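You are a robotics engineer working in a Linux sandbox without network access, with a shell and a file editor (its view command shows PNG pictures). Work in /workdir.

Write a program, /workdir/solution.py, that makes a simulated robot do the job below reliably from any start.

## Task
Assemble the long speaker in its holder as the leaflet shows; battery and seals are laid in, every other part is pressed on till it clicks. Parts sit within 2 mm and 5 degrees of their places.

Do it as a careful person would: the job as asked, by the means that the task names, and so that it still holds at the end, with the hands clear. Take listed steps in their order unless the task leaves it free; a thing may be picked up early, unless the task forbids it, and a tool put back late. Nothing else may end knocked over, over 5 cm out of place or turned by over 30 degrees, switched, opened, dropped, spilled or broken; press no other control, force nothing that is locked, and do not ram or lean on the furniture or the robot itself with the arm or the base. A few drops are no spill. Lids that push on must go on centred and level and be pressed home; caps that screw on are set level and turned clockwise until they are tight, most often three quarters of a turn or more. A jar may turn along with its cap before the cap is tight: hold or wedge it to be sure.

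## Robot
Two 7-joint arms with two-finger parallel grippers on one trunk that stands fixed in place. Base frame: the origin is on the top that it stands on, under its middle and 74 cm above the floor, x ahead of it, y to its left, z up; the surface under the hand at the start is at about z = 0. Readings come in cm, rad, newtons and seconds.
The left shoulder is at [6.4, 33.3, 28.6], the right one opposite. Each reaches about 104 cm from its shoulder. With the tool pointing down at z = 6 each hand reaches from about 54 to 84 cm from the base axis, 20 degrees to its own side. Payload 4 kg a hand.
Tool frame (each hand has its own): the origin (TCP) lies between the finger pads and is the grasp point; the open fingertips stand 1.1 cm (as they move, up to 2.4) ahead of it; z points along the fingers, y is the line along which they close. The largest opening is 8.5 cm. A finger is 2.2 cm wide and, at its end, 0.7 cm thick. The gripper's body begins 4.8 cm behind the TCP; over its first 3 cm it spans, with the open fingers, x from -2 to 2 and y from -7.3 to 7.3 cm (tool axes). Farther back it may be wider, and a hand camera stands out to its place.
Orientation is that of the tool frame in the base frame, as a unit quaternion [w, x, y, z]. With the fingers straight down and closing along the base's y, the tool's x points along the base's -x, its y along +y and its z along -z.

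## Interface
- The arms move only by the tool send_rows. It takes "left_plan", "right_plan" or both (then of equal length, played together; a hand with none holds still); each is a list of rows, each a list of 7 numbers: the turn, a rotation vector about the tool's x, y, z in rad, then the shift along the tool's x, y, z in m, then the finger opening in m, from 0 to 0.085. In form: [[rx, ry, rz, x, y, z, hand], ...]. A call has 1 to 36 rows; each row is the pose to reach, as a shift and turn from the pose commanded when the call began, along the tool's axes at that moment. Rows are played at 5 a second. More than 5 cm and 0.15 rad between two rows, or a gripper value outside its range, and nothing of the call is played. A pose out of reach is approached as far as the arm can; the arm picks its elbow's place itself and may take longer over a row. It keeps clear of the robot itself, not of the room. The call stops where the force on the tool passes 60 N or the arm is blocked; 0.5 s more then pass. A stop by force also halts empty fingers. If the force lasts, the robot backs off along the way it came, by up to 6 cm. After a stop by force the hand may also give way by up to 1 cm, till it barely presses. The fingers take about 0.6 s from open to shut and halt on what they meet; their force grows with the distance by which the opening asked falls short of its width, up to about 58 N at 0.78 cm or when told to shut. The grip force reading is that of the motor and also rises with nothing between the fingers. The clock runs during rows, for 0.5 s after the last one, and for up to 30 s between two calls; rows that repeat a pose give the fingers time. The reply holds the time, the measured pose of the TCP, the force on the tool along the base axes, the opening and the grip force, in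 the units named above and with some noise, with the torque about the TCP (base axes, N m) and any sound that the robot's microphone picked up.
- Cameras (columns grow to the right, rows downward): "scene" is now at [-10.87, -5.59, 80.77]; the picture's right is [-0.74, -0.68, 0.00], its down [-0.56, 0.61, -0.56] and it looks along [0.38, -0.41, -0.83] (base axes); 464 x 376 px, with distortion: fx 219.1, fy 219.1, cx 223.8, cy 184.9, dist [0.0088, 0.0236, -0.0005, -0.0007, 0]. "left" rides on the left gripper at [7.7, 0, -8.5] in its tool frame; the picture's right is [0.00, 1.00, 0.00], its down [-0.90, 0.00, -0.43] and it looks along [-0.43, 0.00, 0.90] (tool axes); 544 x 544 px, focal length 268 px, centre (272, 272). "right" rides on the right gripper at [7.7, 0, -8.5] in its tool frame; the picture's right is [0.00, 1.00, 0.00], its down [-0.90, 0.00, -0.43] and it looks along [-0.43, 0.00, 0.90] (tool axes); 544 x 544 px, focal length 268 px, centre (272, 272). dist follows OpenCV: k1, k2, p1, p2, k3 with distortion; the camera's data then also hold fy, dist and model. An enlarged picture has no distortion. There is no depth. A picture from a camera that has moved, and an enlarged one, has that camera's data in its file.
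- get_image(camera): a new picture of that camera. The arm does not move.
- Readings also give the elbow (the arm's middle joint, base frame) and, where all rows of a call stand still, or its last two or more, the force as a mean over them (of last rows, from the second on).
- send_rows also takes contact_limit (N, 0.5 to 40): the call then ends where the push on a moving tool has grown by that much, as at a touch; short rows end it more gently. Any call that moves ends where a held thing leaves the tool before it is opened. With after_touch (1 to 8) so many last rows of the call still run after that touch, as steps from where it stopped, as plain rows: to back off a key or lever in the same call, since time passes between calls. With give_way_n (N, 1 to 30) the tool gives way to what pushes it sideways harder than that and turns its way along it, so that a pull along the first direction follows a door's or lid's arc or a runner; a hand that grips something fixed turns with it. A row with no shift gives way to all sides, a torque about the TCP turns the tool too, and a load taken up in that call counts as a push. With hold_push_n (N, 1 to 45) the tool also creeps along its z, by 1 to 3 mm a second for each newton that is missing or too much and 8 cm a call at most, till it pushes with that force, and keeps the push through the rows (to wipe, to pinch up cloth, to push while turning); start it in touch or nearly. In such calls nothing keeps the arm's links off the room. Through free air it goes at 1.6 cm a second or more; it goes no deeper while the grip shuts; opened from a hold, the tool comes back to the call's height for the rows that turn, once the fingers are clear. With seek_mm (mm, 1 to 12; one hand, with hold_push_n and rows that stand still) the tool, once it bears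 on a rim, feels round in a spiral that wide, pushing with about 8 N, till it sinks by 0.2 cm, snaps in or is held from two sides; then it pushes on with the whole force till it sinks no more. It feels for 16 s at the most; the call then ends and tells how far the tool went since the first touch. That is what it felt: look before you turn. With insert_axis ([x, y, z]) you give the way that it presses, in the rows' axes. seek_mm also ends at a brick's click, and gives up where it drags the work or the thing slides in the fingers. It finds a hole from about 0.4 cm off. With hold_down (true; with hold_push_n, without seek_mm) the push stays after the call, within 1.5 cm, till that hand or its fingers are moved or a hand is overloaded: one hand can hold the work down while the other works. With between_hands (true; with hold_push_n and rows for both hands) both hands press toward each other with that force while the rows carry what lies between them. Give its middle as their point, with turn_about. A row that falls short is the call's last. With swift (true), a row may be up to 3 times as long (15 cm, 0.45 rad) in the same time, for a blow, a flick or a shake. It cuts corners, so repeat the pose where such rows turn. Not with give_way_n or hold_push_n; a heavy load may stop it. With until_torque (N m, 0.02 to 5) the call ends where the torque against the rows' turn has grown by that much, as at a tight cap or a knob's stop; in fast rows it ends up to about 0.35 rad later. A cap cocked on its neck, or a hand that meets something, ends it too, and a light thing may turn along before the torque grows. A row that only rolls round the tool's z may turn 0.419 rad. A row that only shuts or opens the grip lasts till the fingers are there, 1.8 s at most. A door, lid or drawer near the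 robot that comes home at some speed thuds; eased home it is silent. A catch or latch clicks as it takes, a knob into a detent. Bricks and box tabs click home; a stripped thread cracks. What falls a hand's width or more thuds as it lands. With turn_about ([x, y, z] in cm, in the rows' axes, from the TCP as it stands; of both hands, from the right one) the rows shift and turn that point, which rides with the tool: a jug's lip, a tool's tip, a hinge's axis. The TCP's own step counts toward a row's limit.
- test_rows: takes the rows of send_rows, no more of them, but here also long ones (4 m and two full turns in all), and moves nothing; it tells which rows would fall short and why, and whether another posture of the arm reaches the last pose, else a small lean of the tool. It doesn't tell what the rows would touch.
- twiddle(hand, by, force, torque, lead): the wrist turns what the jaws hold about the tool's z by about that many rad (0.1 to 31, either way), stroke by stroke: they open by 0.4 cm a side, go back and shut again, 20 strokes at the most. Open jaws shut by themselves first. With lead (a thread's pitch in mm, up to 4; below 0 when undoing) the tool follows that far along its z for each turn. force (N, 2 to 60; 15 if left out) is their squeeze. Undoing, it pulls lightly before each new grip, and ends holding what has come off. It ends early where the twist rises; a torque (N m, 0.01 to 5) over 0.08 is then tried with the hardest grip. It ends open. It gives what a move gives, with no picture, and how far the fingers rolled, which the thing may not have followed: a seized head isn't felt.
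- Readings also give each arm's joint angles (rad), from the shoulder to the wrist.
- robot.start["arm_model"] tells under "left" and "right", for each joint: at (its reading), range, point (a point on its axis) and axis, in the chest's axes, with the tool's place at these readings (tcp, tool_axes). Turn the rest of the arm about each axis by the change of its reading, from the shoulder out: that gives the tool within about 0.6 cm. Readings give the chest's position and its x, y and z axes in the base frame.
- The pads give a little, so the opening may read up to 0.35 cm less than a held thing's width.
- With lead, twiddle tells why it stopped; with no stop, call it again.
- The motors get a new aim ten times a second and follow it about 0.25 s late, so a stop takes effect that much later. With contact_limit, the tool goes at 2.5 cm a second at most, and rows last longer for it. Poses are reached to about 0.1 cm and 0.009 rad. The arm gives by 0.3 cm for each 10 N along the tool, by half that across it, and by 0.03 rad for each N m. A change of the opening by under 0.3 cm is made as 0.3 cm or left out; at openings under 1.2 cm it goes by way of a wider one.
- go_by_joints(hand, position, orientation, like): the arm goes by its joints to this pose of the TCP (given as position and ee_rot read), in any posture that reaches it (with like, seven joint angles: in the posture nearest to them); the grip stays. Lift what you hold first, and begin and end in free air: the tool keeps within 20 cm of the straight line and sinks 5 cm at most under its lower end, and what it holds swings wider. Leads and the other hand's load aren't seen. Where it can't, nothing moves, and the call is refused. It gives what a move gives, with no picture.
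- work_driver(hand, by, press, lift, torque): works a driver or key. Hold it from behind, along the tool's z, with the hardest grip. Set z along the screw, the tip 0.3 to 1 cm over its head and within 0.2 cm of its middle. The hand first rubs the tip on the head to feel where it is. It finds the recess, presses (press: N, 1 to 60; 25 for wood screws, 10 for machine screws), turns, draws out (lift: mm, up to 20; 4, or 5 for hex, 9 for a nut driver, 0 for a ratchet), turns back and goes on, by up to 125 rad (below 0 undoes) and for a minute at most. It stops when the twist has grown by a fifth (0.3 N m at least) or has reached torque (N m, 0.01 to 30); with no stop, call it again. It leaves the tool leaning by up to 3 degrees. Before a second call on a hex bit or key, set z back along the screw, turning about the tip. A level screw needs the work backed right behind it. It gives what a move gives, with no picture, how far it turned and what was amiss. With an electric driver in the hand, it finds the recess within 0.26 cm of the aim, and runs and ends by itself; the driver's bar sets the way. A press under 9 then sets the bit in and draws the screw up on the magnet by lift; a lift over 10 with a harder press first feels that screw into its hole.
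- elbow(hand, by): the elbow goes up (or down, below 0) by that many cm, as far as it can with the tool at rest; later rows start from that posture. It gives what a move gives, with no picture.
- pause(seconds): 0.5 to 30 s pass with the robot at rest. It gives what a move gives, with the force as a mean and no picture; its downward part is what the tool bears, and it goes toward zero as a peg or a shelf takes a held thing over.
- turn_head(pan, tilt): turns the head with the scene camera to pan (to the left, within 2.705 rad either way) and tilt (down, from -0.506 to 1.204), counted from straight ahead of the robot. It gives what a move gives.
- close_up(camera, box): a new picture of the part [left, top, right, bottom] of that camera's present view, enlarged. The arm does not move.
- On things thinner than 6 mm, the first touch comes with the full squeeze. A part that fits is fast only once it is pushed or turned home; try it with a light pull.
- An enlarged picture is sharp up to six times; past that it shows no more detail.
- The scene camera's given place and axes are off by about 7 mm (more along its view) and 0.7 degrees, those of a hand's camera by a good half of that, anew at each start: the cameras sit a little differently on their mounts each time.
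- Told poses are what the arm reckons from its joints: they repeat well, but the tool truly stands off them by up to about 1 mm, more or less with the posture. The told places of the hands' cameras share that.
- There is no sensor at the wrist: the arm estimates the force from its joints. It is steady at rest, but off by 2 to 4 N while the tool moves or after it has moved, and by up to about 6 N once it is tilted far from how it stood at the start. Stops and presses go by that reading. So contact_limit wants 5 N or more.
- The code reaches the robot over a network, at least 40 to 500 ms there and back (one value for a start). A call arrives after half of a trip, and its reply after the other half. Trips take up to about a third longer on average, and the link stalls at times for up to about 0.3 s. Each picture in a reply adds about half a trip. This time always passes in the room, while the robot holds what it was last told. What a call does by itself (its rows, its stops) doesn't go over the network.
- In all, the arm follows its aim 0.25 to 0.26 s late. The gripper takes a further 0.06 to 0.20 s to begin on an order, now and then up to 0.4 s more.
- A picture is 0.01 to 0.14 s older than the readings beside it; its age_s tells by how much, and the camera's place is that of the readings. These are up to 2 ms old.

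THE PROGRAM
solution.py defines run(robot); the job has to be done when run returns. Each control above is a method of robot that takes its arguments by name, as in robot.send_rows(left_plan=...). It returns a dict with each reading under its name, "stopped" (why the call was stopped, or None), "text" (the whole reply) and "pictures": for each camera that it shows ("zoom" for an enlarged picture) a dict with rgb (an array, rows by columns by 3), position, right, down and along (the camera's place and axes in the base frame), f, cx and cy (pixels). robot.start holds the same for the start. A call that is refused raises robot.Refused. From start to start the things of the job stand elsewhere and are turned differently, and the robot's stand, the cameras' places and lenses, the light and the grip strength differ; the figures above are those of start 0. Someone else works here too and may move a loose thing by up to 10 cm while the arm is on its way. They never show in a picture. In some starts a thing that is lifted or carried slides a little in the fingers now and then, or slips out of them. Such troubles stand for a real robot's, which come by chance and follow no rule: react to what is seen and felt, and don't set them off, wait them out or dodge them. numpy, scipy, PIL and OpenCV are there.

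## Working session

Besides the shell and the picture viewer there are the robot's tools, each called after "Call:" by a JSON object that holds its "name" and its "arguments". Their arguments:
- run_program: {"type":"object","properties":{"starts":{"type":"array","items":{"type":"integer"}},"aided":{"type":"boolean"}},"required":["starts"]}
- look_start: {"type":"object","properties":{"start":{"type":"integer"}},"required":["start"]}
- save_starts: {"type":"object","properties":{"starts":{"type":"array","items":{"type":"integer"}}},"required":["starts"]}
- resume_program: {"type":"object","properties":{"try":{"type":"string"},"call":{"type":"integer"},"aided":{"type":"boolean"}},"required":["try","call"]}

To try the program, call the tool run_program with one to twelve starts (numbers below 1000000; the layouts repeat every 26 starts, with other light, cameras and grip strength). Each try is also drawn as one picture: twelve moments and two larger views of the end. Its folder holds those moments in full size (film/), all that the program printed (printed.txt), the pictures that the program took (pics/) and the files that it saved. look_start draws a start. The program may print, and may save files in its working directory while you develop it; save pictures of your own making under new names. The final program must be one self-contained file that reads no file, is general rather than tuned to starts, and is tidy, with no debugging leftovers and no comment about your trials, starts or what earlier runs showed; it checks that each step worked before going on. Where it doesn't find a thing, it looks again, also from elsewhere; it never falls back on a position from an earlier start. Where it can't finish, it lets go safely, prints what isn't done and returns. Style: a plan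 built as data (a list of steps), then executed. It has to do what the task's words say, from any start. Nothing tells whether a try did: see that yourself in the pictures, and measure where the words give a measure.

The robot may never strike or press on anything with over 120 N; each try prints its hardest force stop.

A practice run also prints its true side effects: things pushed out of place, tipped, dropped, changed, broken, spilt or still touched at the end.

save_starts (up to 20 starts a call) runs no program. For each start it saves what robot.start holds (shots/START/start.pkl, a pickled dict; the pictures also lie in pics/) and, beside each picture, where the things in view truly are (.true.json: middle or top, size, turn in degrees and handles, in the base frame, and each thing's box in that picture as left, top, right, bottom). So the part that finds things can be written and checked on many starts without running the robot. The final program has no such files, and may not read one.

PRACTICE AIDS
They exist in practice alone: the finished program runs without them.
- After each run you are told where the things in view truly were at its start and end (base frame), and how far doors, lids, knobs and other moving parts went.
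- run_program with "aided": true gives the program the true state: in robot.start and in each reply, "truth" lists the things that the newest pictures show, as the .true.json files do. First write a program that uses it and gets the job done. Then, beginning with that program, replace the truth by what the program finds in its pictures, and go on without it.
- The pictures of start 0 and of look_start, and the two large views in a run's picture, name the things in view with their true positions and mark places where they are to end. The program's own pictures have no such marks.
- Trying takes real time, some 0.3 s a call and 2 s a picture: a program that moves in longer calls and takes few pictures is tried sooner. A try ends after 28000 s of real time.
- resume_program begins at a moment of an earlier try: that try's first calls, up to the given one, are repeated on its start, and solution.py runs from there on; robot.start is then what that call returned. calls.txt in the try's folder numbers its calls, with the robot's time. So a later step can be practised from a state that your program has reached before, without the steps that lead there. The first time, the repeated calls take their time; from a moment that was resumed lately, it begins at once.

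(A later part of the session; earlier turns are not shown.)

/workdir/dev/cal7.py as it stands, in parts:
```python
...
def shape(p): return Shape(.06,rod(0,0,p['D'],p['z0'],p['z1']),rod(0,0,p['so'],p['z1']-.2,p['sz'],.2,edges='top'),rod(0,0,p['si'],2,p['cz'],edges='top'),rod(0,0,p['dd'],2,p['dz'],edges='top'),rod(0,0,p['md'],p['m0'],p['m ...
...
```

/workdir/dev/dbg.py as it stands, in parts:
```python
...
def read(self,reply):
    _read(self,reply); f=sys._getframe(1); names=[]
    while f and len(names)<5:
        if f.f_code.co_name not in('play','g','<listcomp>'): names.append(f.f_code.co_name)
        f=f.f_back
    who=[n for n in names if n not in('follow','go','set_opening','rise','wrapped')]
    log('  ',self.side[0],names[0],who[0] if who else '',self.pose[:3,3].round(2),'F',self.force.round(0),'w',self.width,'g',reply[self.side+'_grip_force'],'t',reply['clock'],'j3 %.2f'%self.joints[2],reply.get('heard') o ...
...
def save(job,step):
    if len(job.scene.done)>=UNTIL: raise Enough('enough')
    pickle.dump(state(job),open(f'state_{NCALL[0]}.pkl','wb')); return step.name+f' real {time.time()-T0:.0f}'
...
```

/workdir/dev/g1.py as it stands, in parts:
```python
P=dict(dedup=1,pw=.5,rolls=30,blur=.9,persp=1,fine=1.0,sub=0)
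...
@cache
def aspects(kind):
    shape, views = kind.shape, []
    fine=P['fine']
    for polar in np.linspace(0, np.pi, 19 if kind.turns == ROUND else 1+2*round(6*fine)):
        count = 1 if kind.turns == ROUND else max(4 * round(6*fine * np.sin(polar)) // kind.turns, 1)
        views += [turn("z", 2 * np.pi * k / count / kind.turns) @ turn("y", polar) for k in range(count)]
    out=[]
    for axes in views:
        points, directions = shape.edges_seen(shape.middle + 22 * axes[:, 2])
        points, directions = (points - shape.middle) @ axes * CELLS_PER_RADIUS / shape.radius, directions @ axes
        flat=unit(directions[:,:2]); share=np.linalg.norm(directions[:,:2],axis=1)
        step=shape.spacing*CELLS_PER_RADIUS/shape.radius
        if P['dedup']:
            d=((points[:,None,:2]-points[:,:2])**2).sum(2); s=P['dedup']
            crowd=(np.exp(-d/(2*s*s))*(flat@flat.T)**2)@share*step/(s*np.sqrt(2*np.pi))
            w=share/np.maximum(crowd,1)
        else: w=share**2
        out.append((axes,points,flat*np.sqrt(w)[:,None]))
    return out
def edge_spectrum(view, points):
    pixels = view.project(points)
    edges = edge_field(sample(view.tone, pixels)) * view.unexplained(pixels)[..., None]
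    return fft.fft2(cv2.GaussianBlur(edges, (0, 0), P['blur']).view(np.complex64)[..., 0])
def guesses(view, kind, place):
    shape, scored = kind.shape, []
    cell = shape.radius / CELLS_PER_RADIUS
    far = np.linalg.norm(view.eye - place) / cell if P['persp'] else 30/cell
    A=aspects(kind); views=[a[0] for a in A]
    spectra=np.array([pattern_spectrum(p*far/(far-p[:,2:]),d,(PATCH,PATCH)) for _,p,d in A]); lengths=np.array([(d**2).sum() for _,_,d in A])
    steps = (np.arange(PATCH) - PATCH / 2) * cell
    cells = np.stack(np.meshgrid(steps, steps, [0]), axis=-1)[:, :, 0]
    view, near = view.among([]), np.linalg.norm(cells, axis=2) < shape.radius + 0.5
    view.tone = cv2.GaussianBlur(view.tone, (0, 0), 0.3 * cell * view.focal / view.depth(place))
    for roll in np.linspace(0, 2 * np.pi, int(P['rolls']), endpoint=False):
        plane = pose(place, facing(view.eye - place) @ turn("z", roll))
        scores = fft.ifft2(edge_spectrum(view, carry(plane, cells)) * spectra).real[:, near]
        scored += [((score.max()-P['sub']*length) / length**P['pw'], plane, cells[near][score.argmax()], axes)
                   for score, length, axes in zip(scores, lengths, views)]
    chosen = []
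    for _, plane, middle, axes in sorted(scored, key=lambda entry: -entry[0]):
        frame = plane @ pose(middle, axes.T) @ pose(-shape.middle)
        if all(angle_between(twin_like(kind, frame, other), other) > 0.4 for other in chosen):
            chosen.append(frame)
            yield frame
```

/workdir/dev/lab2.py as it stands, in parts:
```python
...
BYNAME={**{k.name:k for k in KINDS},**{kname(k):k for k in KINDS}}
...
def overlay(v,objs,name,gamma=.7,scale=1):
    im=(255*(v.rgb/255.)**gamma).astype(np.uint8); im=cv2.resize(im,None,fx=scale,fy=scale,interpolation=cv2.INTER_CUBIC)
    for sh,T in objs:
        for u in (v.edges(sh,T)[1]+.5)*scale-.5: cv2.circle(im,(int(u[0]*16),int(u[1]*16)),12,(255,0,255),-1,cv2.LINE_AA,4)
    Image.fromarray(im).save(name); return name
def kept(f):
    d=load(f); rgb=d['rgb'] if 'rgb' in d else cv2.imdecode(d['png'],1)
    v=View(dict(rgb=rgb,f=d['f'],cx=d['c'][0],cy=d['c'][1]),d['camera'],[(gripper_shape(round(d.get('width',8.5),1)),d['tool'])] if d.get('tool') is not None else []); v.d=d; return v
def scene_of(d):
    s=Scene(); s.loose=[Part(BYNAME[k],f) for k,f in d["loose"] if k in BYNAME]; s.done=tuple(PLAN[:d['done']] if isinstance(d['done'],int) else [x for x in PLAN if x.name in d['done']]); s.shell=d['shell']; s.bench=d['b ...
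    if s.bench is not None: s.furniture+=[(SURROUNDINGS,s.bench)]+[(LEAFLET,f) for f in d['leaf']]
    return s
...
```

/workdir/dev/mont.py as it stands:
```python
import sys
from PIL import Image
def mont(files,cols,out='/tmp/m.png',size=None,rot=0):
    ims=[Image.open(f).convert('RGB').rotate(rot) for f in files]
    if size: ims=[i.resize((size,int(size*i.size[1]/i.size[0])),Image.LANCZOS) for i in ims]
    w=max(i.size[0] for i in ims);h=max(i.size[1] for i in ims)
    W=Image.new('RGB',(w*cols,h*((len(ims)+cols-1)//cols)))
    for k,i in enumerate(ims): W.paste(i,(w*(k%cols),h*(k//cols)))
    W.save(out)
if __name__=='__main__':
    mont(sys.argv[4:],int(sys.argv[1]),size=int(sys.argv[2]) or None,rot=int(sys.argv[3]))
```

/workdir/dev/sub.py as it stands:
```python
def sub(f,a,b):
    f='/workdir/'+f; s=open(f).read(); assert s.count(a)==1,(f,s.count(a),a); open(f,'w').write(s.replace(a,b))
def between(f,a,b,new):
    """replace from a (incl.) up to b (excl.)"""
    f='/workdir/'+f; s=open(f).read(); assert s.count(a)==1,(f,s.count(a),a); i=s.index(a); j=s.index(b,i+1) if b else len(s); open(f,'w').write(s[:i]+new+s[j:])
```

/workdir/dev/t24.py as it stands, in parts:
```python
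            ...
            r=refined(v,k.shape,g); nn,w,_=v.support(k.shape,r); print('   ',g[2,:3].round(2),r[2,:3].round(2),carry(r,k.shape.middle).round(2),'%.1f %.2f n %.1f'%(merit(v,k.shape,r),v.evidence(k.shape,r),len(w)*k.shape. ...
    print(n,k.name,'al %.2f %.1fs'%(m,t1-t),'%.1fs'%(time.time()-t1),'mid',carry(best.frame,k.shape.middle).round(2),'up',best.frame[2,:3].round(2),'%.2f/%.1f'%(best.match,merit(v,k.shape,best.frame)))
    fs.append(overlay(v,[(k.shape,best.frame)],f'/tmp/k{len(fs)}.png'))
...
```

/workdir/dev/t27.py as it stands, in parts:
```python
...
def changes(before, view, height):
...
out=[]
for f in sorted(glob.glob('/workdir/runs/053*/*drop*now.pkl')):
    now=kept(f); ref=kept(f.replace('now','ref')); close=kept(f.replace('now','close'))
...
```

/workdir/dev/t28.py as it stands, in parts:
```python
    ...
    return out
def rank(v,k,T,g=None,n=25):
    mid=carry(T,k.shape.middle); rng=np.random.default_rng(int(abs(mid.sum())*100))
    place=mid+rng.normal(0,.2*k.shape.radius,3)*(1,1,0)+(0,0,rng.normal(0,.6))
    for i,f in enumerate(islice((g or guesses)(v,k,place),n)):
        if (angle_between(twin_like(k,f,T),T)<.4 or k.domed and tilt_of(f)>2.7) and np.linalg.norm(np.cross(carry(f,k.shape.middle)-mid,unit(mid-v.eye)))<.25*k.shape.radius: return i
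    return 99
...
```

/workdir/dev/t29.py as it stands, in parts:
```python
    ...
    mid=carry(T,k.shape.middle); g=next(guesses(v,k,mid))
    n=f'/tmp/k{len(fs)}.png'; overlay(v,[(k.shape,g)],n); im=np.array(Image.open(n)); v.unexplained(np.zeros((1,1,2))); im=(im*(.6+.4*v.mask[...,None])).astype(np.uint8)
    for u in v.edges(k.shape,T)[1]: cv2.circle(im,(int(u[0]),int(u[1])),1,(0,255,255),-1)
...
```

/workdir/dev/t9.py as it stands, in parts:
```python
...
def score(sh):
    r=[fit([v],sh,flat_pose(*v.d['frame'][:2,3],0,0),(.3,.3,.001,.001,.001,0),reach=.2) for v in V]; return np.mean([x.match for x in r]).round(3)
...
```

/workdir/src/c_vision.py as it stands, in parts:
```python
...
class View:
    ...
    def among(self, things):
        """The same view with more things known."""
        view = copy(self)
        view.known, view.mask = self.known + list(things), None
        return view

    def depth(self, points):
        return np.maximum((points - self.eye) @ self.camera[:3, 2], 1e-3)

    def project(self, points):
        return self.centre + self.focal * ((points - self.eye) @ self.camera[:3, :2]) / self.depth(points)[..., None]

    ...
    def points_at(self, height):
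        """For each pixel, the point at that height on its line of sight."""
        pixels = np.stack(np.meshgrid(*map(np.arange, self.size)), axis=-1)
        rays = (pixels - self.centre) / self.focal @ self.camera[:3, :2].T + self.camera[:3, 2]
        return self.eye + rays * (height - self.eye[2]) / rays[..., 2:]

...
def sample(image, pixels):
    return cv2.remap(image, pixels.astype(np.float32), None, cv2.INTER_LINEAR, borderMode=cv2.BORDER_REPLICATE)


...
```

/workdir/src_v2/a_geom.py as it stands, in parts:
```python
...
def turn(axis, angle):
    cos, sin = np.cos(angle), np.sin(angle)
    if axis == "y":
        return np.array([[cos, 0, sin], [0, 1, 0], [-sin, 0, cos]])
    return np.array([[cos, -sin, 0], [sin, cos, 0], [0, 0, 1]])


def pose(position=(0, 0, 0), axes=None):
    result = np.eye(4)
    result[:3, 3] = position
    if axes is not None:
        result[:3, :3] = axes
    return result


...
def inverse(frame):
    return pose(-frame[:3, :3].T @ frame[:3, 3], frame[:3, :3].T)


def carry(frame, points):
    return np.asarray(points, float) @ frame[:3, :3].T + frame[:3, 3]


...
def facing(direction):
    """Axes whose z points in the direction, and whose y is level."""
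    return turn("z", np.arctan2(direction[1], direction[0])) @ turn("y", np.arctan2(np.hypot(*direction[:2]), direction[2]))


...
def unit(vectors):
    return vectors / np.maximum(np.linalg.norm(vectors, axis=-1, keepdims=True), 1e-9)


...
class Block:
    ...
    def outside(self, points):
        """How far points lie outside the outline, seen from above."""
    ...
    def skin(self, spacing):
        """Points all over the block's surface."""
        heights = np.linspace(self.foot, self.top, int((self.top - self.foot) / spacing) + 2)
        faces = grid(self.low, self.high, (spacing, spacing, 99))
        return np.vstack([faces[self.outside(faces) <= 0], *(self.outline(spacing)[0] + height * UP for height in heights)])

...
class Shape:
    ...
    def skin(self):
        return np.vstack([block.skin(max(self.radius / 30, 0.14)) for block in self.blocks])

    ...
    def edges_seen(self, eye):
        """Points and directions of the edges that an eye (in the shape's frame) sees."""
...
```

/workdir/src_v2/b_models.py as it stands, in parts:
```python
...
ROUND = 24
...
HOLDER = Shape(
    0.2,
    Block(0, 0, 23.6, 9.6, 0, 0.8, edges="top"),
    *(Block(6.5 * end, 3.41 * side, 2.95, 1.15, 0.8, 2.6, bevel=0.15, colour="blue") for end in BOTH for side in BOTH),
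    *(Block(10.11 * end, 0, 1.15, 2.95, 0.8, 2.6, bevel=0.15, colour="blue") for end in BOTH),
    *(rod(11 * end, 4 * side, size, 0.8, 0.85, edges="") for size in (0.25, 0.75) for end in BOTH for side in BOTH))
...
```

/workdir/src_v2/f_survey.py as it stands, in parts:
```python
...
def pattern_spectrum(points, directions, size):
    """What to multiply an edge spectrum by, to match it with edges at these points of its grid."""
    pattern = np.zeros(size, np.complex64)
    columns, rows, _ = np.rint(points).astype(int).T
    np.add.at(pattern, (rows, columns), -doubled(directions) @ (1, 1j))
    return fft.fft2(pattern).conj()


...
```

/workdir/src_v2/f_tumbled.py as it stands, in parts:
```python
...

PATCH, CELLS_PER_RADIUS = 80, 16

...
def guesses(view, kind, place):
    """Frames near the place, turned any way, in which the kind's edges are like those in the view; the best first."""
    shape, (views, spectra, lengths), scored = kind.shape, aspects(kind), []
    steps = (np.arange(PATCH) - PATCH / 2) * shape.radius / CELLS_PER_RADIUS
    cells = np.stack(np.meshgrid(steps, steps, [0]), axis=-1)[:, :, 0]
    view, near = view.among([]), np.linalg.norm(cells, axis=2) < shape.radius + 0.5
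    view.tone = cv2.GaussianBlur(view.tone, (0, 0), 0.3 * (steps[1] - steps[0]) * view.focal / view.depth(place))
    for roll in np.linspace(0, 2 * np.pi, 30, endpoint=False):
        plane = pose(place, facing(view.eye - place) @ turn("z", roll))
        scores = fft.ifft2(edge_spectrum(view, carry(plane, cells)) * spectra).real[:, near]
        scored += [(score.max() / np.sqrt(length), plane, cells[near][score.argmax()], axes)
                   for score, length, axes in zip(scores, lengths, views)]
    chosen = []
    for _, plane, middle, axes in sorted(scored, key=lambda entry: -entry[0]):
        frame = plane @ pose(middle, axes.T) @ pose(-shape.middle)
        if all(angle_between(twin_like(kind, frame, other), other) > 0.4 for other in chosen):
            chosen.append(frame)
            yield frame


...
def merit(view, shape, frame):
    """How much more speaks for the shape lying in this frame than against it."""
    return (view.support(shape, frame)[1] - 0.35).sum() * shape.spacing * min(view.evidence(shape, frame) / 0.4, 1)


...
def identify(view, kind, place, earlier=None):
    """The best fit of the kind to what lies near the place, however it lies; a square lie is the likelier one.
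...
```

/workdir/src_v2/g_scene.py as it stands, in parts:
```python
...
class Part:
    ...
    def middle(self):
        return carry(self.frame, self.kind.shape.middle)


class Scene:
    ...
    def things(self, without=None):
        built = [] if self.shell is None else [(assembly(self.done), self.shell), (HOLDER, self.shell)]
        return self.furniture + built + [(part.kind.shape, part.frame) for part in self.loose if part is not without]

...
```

View /tmp/m.png

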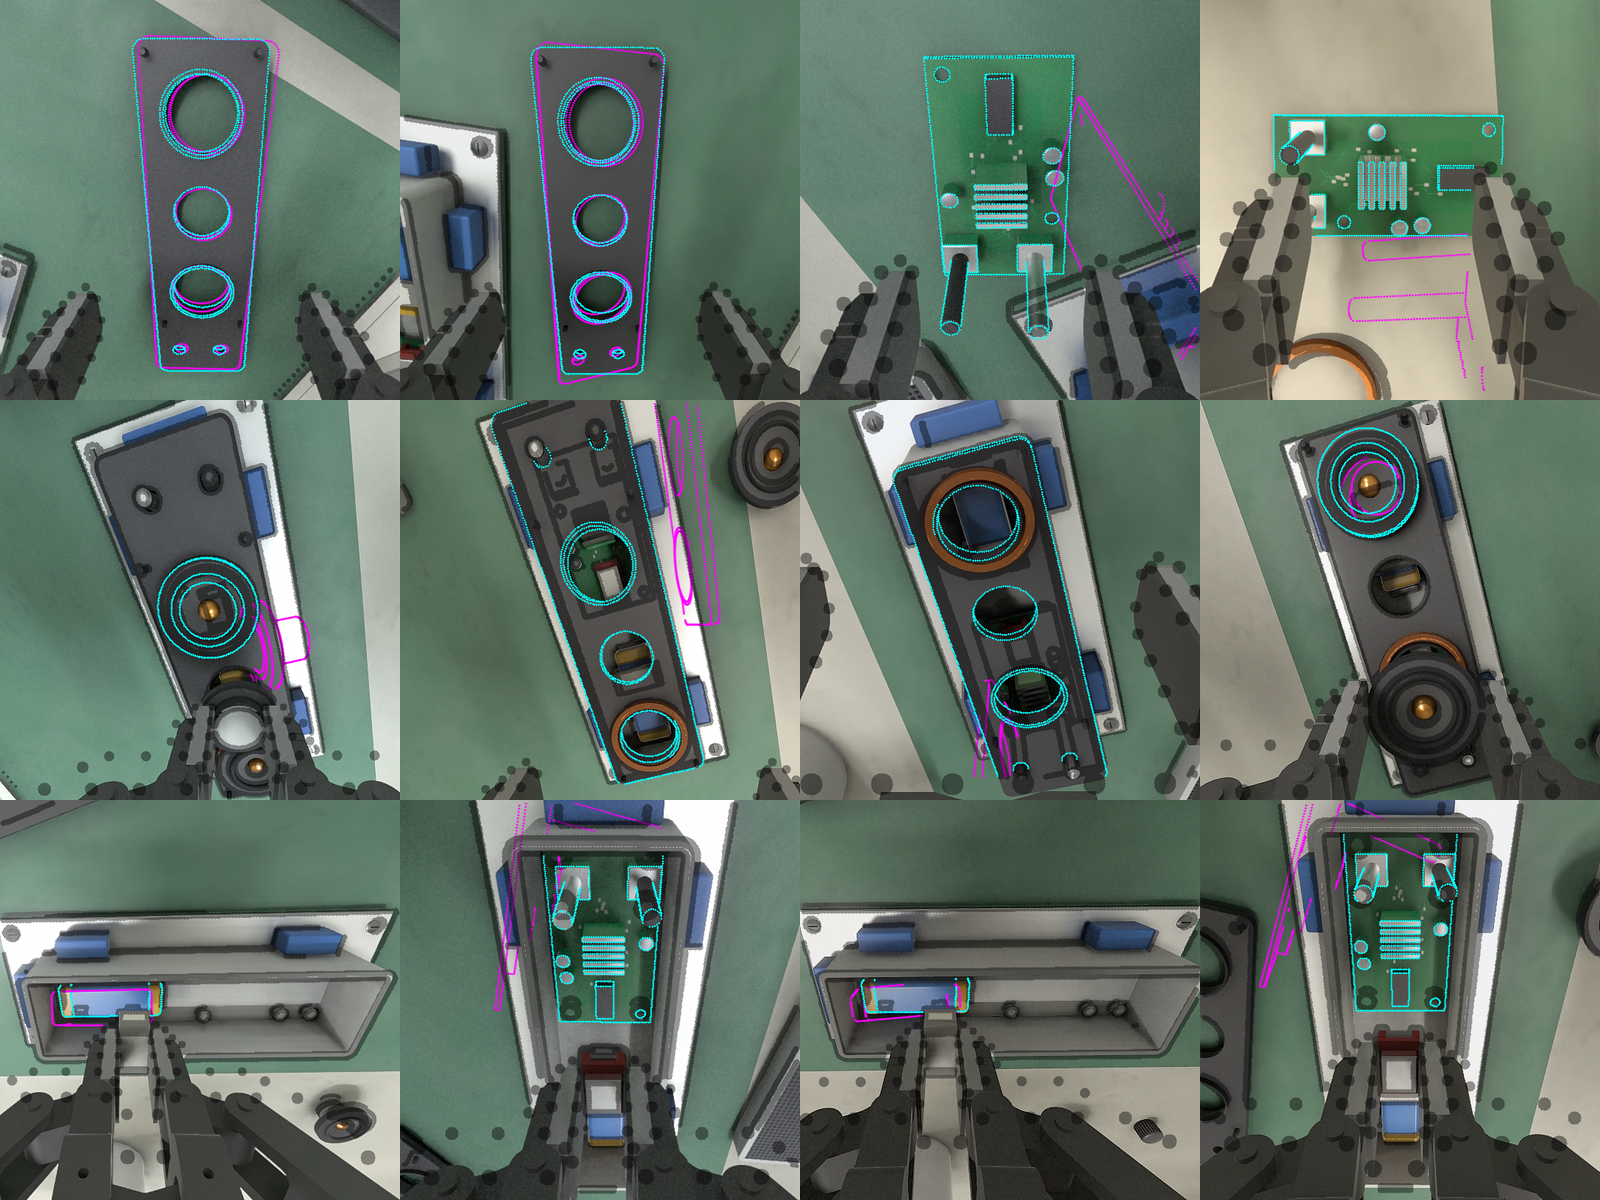

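```bash
cd /workdir/dev; python - <<'EOF'
s=open('t28.py').read()
s=s.replace("def rank(v,k,T,g=None,n=25):","""def fake_mask(v,k,T):
    m=np.zeros(v.tone.shape[:2],np.float32); pts=carry(T,k.shape.skin); sc=v.focal/v.depth(pts).mean()
    for b in k.shape.blocks: cv2.fillConvexPoly(m,cv2.convexHull(np.rint(v.project(carry(T,b.skin(.5)))).astype(np.int32)),1)
    r=int(.5*sc); return cv2.dilate(m,cv2.getStructuringElement(cv2.MORPH_ELLIPSE,(2*r+1,2*r+1)))
MASK=[0]
def rank(v,k,T,g=None,n=25):
    if MASK[0]: v.mask=fake_mask(v,k,T)""")
open('t28.py','w').write(s)
s=open('g1.py').read()
s=s.replace("view, near = view.among([]),","view, near = copy(view),").replace("sub=0)","sub=0,mask=0,cells=16,near=1,pre=.3)").replace("@cache\ndef aspects","MASK[0]=P['mask']; CELLS_PER_RADIUS=int(P['cells']); PATCH=fft.next_fast_len(int(CELLS_PER_RADIUS*(2.6+2.4*P['near'])))\n@cache\ndef aspects").replace("< shape.radius + 0.5","< P['near']*shape.radius + 0.5").replace("0.3 * cell","P['pre'] * cell")
open('g1.py','w').write(s)
EOF
python t28.py g1.py mask=1 & python t28.py g1.py mask=1 cells=26 near=.5 rolls=48 > /tmp/o2; wait; cat /tmp/o2
```

```text
Traceback (most recent call last):
  File "/workdir/dev/t28.py", line 41, in <module>
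    for w,f,k,v,T in cases(): res.setdefault((w,k.name),[]).append(rank(v,k,T))
                                                                   ~~~~^^^^^^^
  File "/workdir/dev/t28.py", line 32, in rank
    if MASK[0]: v.mask=fake_mask(v,k,T)
                       ~~~~~~~~~^^^^^^^
  File "/workdir/dev/t28.py", line 28, in fake_mask
    for b in k.shape.blocks: cv2.fillConvexPoly(m,cv2.convexHull(np.rint(v.project(carry(T,b.skin(.5)))).astype(np.int32)),1)
                             ~~~~~~~~~~~~~~~~~~^^^^^^^^^^^^^^^^^^^^^^^^^^^^^^^^^^^^^^^^^^^^^^^^^^^^^^^^^^^^^^^^^^^^^^^^^^^^^^
cv2.error: OpenCV(4.12.0) /io/opencv/modules/imgproc/src/drawing.cpp:2404: error: (-215:Assertion failed) points.checkVector(2, CV_32S) >= 0 in function 'fillConvexPoly'

Traceback (most recent call last):
  File "/workdir/dev/t28.py", line 41, in <module>
    for w,f,k,v,T in cases(): res.setdefault((w,k.name),[]).append(rank(v,k,T))
                                                                   ~~~~^^^^^^^
  File "/workdir/dev/t28.py", line 32, in rank
    if MASK[0]: v.mask=fake_mask(v,k,T)
                       ~~~~~~~~~^^^^^^^
  File "/workdir/dev/t28.py", line 28, in fake_mask
    for b in k.shape.blocks: cv2.fillConvexPoly(m,cv2.convexHull(np.rint(v.project(carry(T,b.skin(.5)))).astype(np.int32)),1)
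                             ~~~~~~~~~~~~~~~~~~^^^^^^^^^^^^^^^^^^^^^^^^^^^^^^^^^^^^^^^^^^^^^^^^^^^^^^^^^^^^^^^^^^^^^^^^^^^^^^
cv2.error: OpenCV(4.12.0) /io/opencv/modules/imgproc/src/drawing.cpp:2404: error: (-215:Assertion failed) points.checkVector(2, CV_32S) >= 0 in function 'fillConvexPoly'
```

```bash
cd /workdir/dev; sed -i 's/carry(T,b.skin(.5))/carry(T,grid(b.low,b.high,99))/' t28.py
python t28.py g1.py mask=1 & python t28.py g1.py mask=1 cells=26 near=.5 rolls=48 > /tmp/o2; wait; cat /tmp/o2
```

```text
('T', 'grille') [9, 0]
('T', 'baffle') [3, 0]
('T', 'board') [0, 0]
('T', 'battery') [0, 0]
('T', 'seal') [0, 0]
('T', 'driver') [1, 0]
('T', 'bass disc') [0, 0]
('T', 'module') [0, 0]
('T', 'button') [0, 0]
('T', 'knob') [0, 0]
('T', 'clip') [1, 0]
('S', 'driver') [2, 1, 3, 3, 1]
('S', 'seal') [0, 0, 0, 0, 0]
('S', 'baffle') [3, 0, 2, 0, 3]
('S', 'battery') [17, 12, 14, 12, 13]
('S', 'button') [0, 0, 0, 0, 0]
('S', 'clip') [0, 0, 0, 0, 13]
('S', 'bass disc') [0, 0, 0, 0, 0]
('S', 'knob') [0, 2, 2, 0, 2]
('S', 'board') [7, 1, 1, 8, 17]
n 67 top1 0.6119402985074627 top3 0.7761194029850746 top7 0.8507462686567164 top25 1.0 50.97939157485962
('T', 'grille') [7, 0]
('T', 'baffle') [4, 0]
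('T', 'board') [0, 0]
('T', 'battery') [0, 0]
('T', 'seal') [0, 0]
('T', 'driver') [0, 0]
('T', 'bass disc') [0, 0]
('T', 'module') [0, 0]
('T', 'button') [0, 0]
('T', 'knob') [0, 0]
('T', 'clip') [0, 0]
('S', 'driver') [3, 1, 3, 1, 3]
('S', 'seal') [0, 0, 0, 0, 0]
('S', 'baffle') [0, 0, 0, 0, 5]
('S', 'battery') [9, 8, 4, 9, 10]
('S', 'button') [0, 0, 0, 0, 0]
('S', 'clip') [0, 0, 1, 0, 3]
('S', 'bass disc') [0, 0, 0, 5, 0]
('S', 'knob') [2, 0, 0, 0, 2]
('S', 'board') [0, 0, 0, 0, 7]
n 67 top1 0.7164179104477612 top3 0.7910447761194029 top7 0.9104477611940298 top25 1.0 68.33033466339111
```

```bash
cd /workdir; cat dev/sub.py; cat dev/t26.py
```

```text
def sub(f,a,b):
    f='/workdir/'+f; s=open(f).read(); assert s.count(a)==1,(f,s.count(a),a); open(f,'w').write(s.replace(a,b))
def between(f,a,b,new):
    """replace from a (incl.) up to b (excl.)"""
    f='/workdir/'+f; s=open(f).read(); assert s.count(a)==1,(f,s.count(a),a); i=s.index(a); j=s.index(b,i+1) if b else len(s); open(f,'w').write(s[:i]+new+s[j:])
# planning for fallen parts
exec(open('/workdir/dev/lab2.py').read())
class H: side='right'
def job_of(st):
    j=Job.__new__(Job); j.scene=scene_of(st); j.hand=H; j.failed_holds=[]; return j
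def lying(kind,x,y,z,rv,yaw):
    f=flat_pose(0,0,0,np.radians(yaw))@nudge(np.r_[0,0,0,np.radians(rv)]); return shifted(f,np.array([x,y,z])-np.r_[carry(f,kind.shape.middle)[:2],carry(f,kind.shape.skin)[:,2].min()])
def plan(j,kind,frame,tag=''):
    j.scene.loose=[p for p in j.scene.loose if p.kind is not kind]; p=Part(kind,frame,1); j.scene.loose.append(p); t=time.time()
    step=next(s for s in PLAN if s.kind is kind)
    try:
        w=j.choose(step); g=w.hold.grip
        print(tag,kind.name,'tilt %d'%np.degrees(tilt_of(frame)),'%.1fs cost %.1f'%(time.time()-t,w.cost),w.hold.side,'lean %d w %.1f depth %.2f gcost %.1f y %.1f'%(np.degrees(w.hold.lean),g.width,g.high-g.low,g.cost,g.y),'->',None if w.spot is None else (w.spot[:3,3].round(1),round(np.degrees(lean_of(kind,w.spot))),'drop %.2f'%carry(w.spot,kind.shape.skin)[:,2].min()))
    except Trouble as e: print(tag,kind.name,e,'%.1fs'%(time.time()-t))
    j.scene.loose.remove(p)
if __name__=='__main__':
    j=job_of(load('/workdir/runs/044_start38/034_identify_clip1.pkl')['state'])
    plan(j,CLIP,lying(CLIP,28.9,-37.2,2.8,(0,90,0),-138),'on battery')
    plan(j,CLIP,lying(CLIP,29,-34.2,1.8,(0,0,0),90),'straddling')
    plan(j,CLIP,lying(CLIP,29.7,-39.6,1.2,(0,90,0),-72),'floor')
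    for kind,rv in ((CLIP,(0,90,0)),(CLIP,(0,180,0)),(CLIP,(90,0,0)),(MODULE,(90,0,0)),(MODULE,(180,0,0)),(MODULE,(0,90,0)),(BATTERY,(90,0,0)),(BATTERY,(0,20,0)),(DRIVER,(0,59.5,0)),(DRIVER,(0,180,0)),(DISC,(0,180,0)),(DISC,(0,90,0)),(BUTTON,(0,90,0)),(KNOB,(0,90,0)),(KNOB,(0,180,0)),(SEAL,(0,12,0)),(BOARD,(0,15,0)),(BOARD,(70,0,0)),(BAFFLE,(12,0,0)),(GRILLE,(0,5,0))):
        plan(j,kind,lying(kind,38,-24,0,rv,40))
```

```bash
cd /workdir; cp -r src src_v3; python - <<'EOF'
import sys; sys.path.insert(0,'dev')
from sub import *
f='src/f_tumbled.py'
sub(f,"PATCH, CELLS_PER_RADIUS = 80, 16","PATCH, CELLS_PER_RADIUS = 120, 24")
between(f,"@cache\ndef aspects","    chosen = []",'''def changes(before, view):
    """Which pixels of the view are unlike what an earlier view from the same place shows there."""
    earlier = sample(before.tone, before.project(view.points_at(3)))
    now, kernel = view.tone - np.median(view.tone - earlier, axis=(0, 1)), np.ones((3, 3))
    pair = [np.dstack([tone.mean(2), 3 * cv2.GaussianBlur(tone - tone.mean(2, keepdims=True), (0, 0), 1.5)])
            for tone in (now, earlier)]
    beyond = np.max([np.maximum(a - cv2.dilate(b, kernel), cv2.erode(b, kernel) - a) for a, b in (pair, pair[::-1])], axis=(0, 3))
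    return cv2.GaussianBlur(beyond.clip(0, 0.12), (0, 0), 1.5) > 0.04


def blots(changed, margin):
    """The changed pixels in groups, each with a margin of so many pixels round it; the largest first."""
    grown = cv2.dilate(np.uint8(changed), cv2.getStructuringElement(cv2.MORPH_ELLIPSE, (2 * margin + 1,) * 2))
    count, labels = cv2.connectedComponents(grown)
    sizes = np.bincount(labels[changed], minlength=count)
    return [labels == label for label in np.argsort(-sizes) if sizes[label] > 5 * margin ** 2]


@cache
def aspects(kind):
    """How a kind looks from all sides: each view's axes, edge points and directions; edges that fall together count once."""
    shape, views, result = kind.shape, [], []
    for polar in np.linspace(0, np.pi, 19 if kind.turns == ROUND else 13):
        count = 1 if kind.turns == ROUND else max(4 * round(6 * np.sin(polar)) // kind.turns, 1)
        views += [turn("z", 2 * np.pi * k / count / kind.turns) @ turn("y", polar) for k in range(count)]
    stride, width = int(0.5 * shape.radius / CELLS_PER_RADIUS / shape.spacing) + 1, shape.radius / CELLS_PER_RADIUS
    for axes in views:
        points, directions = (values[::stride] for values in shape.edges_seen(shape.middle + 22 * axes[:, 2]))
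        points, directions = (points - shape.middle) @ axes, directions @ axes[:, :2]
        lengths, directions = np.linalg.norm(directions, axis=1), unit(directions)
        nearness = np.exp(-((points[:, None, :2] - points[:, :2]) ** 2).sum(2) / (2 * width ** 2))
        crowd = (nearness * (directions @ directions.T) ** 2) @ lengths * stride * shape.spacing / (2.5 * width)
        result.append((axes, points, directions * np.sqrt(lengths / np.maximum(crowd, 1))[:, None]))
    return result


def guesses(view, kind, place):
    """Frames near the place, turned any way, in which the kind's edges are like those in the view; the best first."""
    shape, cell, far, scored = kind.shape, kind.shape.radius / CELLS_PER_RADIUS, np.linalg.norm(view.eye - place), []
    spectra = np.array([pattern_spectrum(points * far / (far - points[:, 2:]) / cell, directions, (PATCH, PATCH))
                        / np.linalg.norm(directions) for _, points, directions in aspects(kind)], np.complex64)
    cells = cell * np.stack(np.meshgrid(*[np.arange(PATCH) - PATCH / 2] * 2, [0]), axis=-1)[:, :, 0]
    view, near = copy(view), np.linalg.norm(cells, axis=2) < shape.radius + 0.5
    view.tone = cv2.GaussianBlur(view.tone, (0, 0), 0.3 * cell * view.focal / view.depth(place))
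    for roll in np.linspace(0, 2 * np.pi, 48, endpoint=False):
        plane = pose(place, facing(view.eye - place) @ turn("z", roll))
        scores = fft.ifft2(edge_spectrum(view, carry(plane, cells)) * spectra).real[:, near]
        scored += [(score.max(), plane, cells[near][score.argmax()], aspect[0]) for score, aspect in zip(scores, aspects(kind))]
''')
EOF
cat > dev/t30.py <<'EOF'
# holder search on kept (ref, now, close) pictures
from lab2 import *
fs=[]
for f in sorted(glob.glob('/workdir/runs/053*/*drop*now.pkl')):
    now=kept(f); ref=kept(f.replace('now','ref')); close=kept(f.replace('now','close')); k=BYNAME[f.split('drop_')[1][:-8]]
    s=scene_of(now.d['state']); pts=now.points_at(3)
    ch=changes(ref,now)&(HOLDER.box.outside(carry(inverse(s.shell),pts))<1)
    B=blots(ch,round(.25*now.focal/(now.eye[2]-3))); print(f,[(int((b&ch).sum()),pts[b].mean(0).round(1)) for b in B])
    v=close.among(s.things()); v.mask=sample(np.float32(B[0]),now.project(v.points_at(3))); place=pts[B[0]].mean(0)
    t=time.time(); r=identify(v,k,place); print('  %.2f'%r.match,carry(r.frame,k.shape.middle),r.frame[2,:3],time.time()-t,[x for x in now.d['truth'] if k.name[:5] in x['name']])
    n=f'/tmp/k{len(fs)}.png'; overlay(v,[(k.shape,r.frame)],n); im=np.array(Image.open(n)); Image.fromarray((im*(.6+.4*v.mask[...,None])).astype(np.uint8)).save(n); fs.append(n)
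os.system('python /workdir/dev/mont.py 3 500 0 '+' '.join(fs))
EOF
cd dev; python t30.py & python t28.py | tail -1; wait
```

```text
/workdir/runs/053_start1000/036_drop_clip_now.pkl [(5516, array([ 29.7, -42. ,   3. ])), (754, array([ 27.2, -33.1,   3. ])), (307, array([ 27.3, -37.1,   3. ])), (242, array([ 27.7, -45.8,   3. ])), (219, array([ 27.2, -41.1,   3. ])), (202, array([ 25.5, -52.4,   3. ])), (159, array([ 26.9, -48.5,   3. ]))]
  0.63 [ 29.759 -42.334   1.837] [-0.  0. -1.] 12.01622724533081 [{'name': 'white battery clip', 'centre': [29.7, -42.4, 1.9], 'size': [1.4, 2.9, 1.3], 'yaw': 8.0, 'tilt': 180, 'foot_top_z': [1.2, 2.5]}]
/workdir/runs/053_start1001/034_drop_battery_now.pkl [(20880, array([ 29.1, -46. ,   3. ])), (605, array([ 27.4, -57.4,   3. ])), (81, array([ 33.3, -52.3,   3. ]))]
  0.74 [ 29.539 -45.453   2.708] [-0. -0.  1.] 9.104880571365356 [{'name': 'battery pack', 'centre': [29.4, -45.4, 2.7], 'size': [6.4, 2.2, 1.6], 'yaw': 95.0, 'tilt': 180, 'foot_top_z': [1.9, 3.5]}, {'name': 'white battery clip', 'centre': [19.0, -36.1, 0.7], 'size': [1.4, 2.9, 1.3], 'yaw': 136.0, 'tilt': 0, 'foot_top_z': [0.0, 1.3]}]
/workdir/runs/053_start1001/042_drop_board_now.pkl [(25360, array([ 28.8, -56. ,   3. ])), (778, array([ 30.3, -40.6,   3. ])), (588, array([ 31.5, -45.9,   3. ])), (317, array([ 33.4, -58.6,   3. ])), (206, array([ 32.8, -56.3,   3. ])), (108, array([ 33.5, -53. ,   3. ]))]
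  0.43 [ 28.393 -57.087   5.097] [ 0.008 -0.256 -0.967] 14.281193017959595 [{'name': 'circuit board', 'centre': [28.6, -57.5, 7.0], 'size': [8.2, 4.4, 4.4], 'yaw': -89.0, 'tilt': 0, 'foot_top_z': [4.8, 9.2]}]
n 67 top1 0.5074626865671642 top3 0.6417910447761194 top7 0.7014925373134329 top25 0.8059701492537313 66.00454783439636
```

View /tmp/m.png

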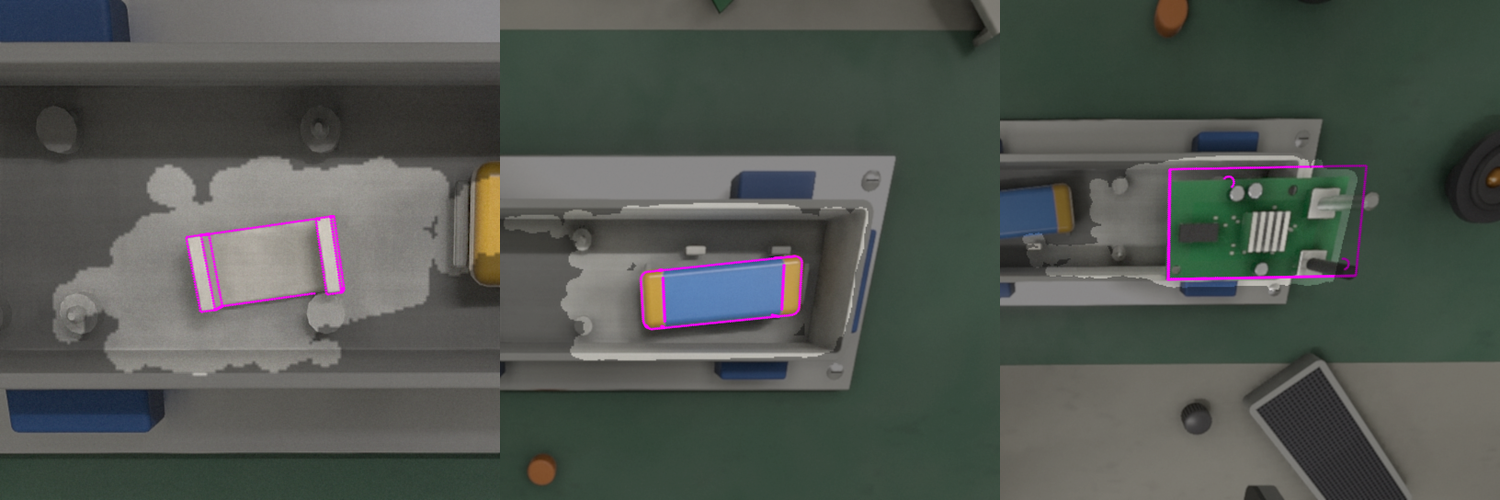

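```bash
cd /workdir; python - <<'EOF'
import sys; sys.path.insert(0,'dev')
from sub import *
f='src/f_tumbled.py'
between(f,"def changes(","def blots(",'''def texture(tone):
    """The fine detail of a picture's brightness, which soft shadows leave alone, and its hues."""
    light = tone.mean(2, keepdims=True)
    return np.dstack([1.5 * (light[..., 0] - cv2.GaussianBlur(light, (0, 0), 5)), 2.5 * cv2.GaussianBlur(tone - light, (0, 0), 1.5)])


def changes(before, view):
    """Which pixels of the view are unlike what an earlier view from the same place shows there."""
    earlier, kernel = sample(before.tone, before.project(view.points_at(3))), np.ones((3, 3))
    pair = texture(view.tone - np.median(view.tone - earlier, axis=(0, 1))), texture(earlier)
    beyond = np.max([np.maximum(a - cv2.dilate(b, kernel), cv2.erode(b, kernel) - a) for a, b in (pair, pair[::-1])], axis=(0, 3))
    return cv2.GaussianBlur(beyond.clip(0, 0.15), (0, 0), 1.5) > 0.05


''')
EOF
cat > dev/t30.py <<'EOF'
# holder search on kept (ref, now, close) pictures
from lab2 import *
fs=[]
for f in sorted(glob.glob('/workdir/runs/053*/*drop*now.pkl')):
    now=kept(f); ref=kept(f.replace('now','ref')); close=kept(f.replace('now','close')); k=BYNAME[f.split('drop_')[1][:-8]]
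    s=scene_of(now.d['state']); pts=now.points_at(3)
    ch=changes(ref,now); inside=HOLDER.box.outside(carry(inverse(s.shell),pts))<0
    B=[b for b in blots(ch,round(.25*now.focal/(now.eye[2]-3))) if (b&inside).any()]; print(f,[(int((b&ch).sum()),pts[b].mean(0).round(1)) for b in B])
    v=close.among(s.things()); v.mask=sample(np.float32(B[0]),now.project(v.points_at(3)))
    R=[]
    for lev in (1.5,4.8):
        place=now.points_at(lev+k.shape.middle[2])[B[0]].mean(0)
        t=time.time(); r=identify(v,k,place); R.append(r); print('  %.2f %.1f'%(r.match,merit(v,k.shape,r.frame)),carry(r.frame,k.shape.middle),r.frame[2,:3],round(time.time()-t))
    r=max(R,key=lambda r:merit(v,k.shape,r.frame))
    n=f'/tmp/k{len(fs)}.png'; overlay(v,[(k.shape,r.frame)],n); im=np.array(Image.open(n)); Image.fromarray((im*(.6+.4*v.mask[...,None])).astype(np.uint8)).save(n); fs.append(n)
os.system('python /workdir/dev/mont.py 3 500 0 '+' '.join(fs))
EOF
cd dev; python t30.py
```

```text
/workdir/runs/053_start1000/036_drop_clip_now.pkl [(2374, array([ 29.8, -42.3,   3. ])), (145, array([ 29.1, -38.4,   3. ])), (142, array([ 27.2, -41.3,   3. ])), (99, array([ 27. , -48.4,   3. ]))]
  0.63 6.4 [ 29.76  -42.333   1.837] [-0.  0. -1.] 10
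  0.63 6.4 [ 29.76  -42.333   1.837] [ 0. -0. -1.] 10
/workdir/runs/053_start1001/034_drop_battery_now.pkl [(14119, array([ 29.2, -44.9,   3. ])), (420, array([ 26.9, -51.7,   3. ])), (88, array([ 27.3, -58.7,   3. ]))]
  0.74 13.5 [ 29.539 -45.453   2.708] [-0. -0.  1.] 10
  0.74 13.5 [ 29.539 -45.453   2.708] [-0. -0.  1.] 9
/workdir/runs/053_start1001/042_drop_board_now.pkl [(21503, array([ 28.7, -58.4,   3. ])), (258, array([ 33.4, -58.6,   3. ])), (227, array([ 31.6, -45.4,   3. ])), (106, array([ 31.3, -47.9,   3. ])), (96, array([ 29.4, -40.5,   3. ])), (82, array([ 28.3, -46.6,   3. ]))]
  0.44 11.5 [ 28.402 -57.097   5.113] [ 0.001 -0.252 -0.968] 13
  0.72 37.8 [ 28.598 -57.463   6.933] [-0. -0.  1.] 11
```

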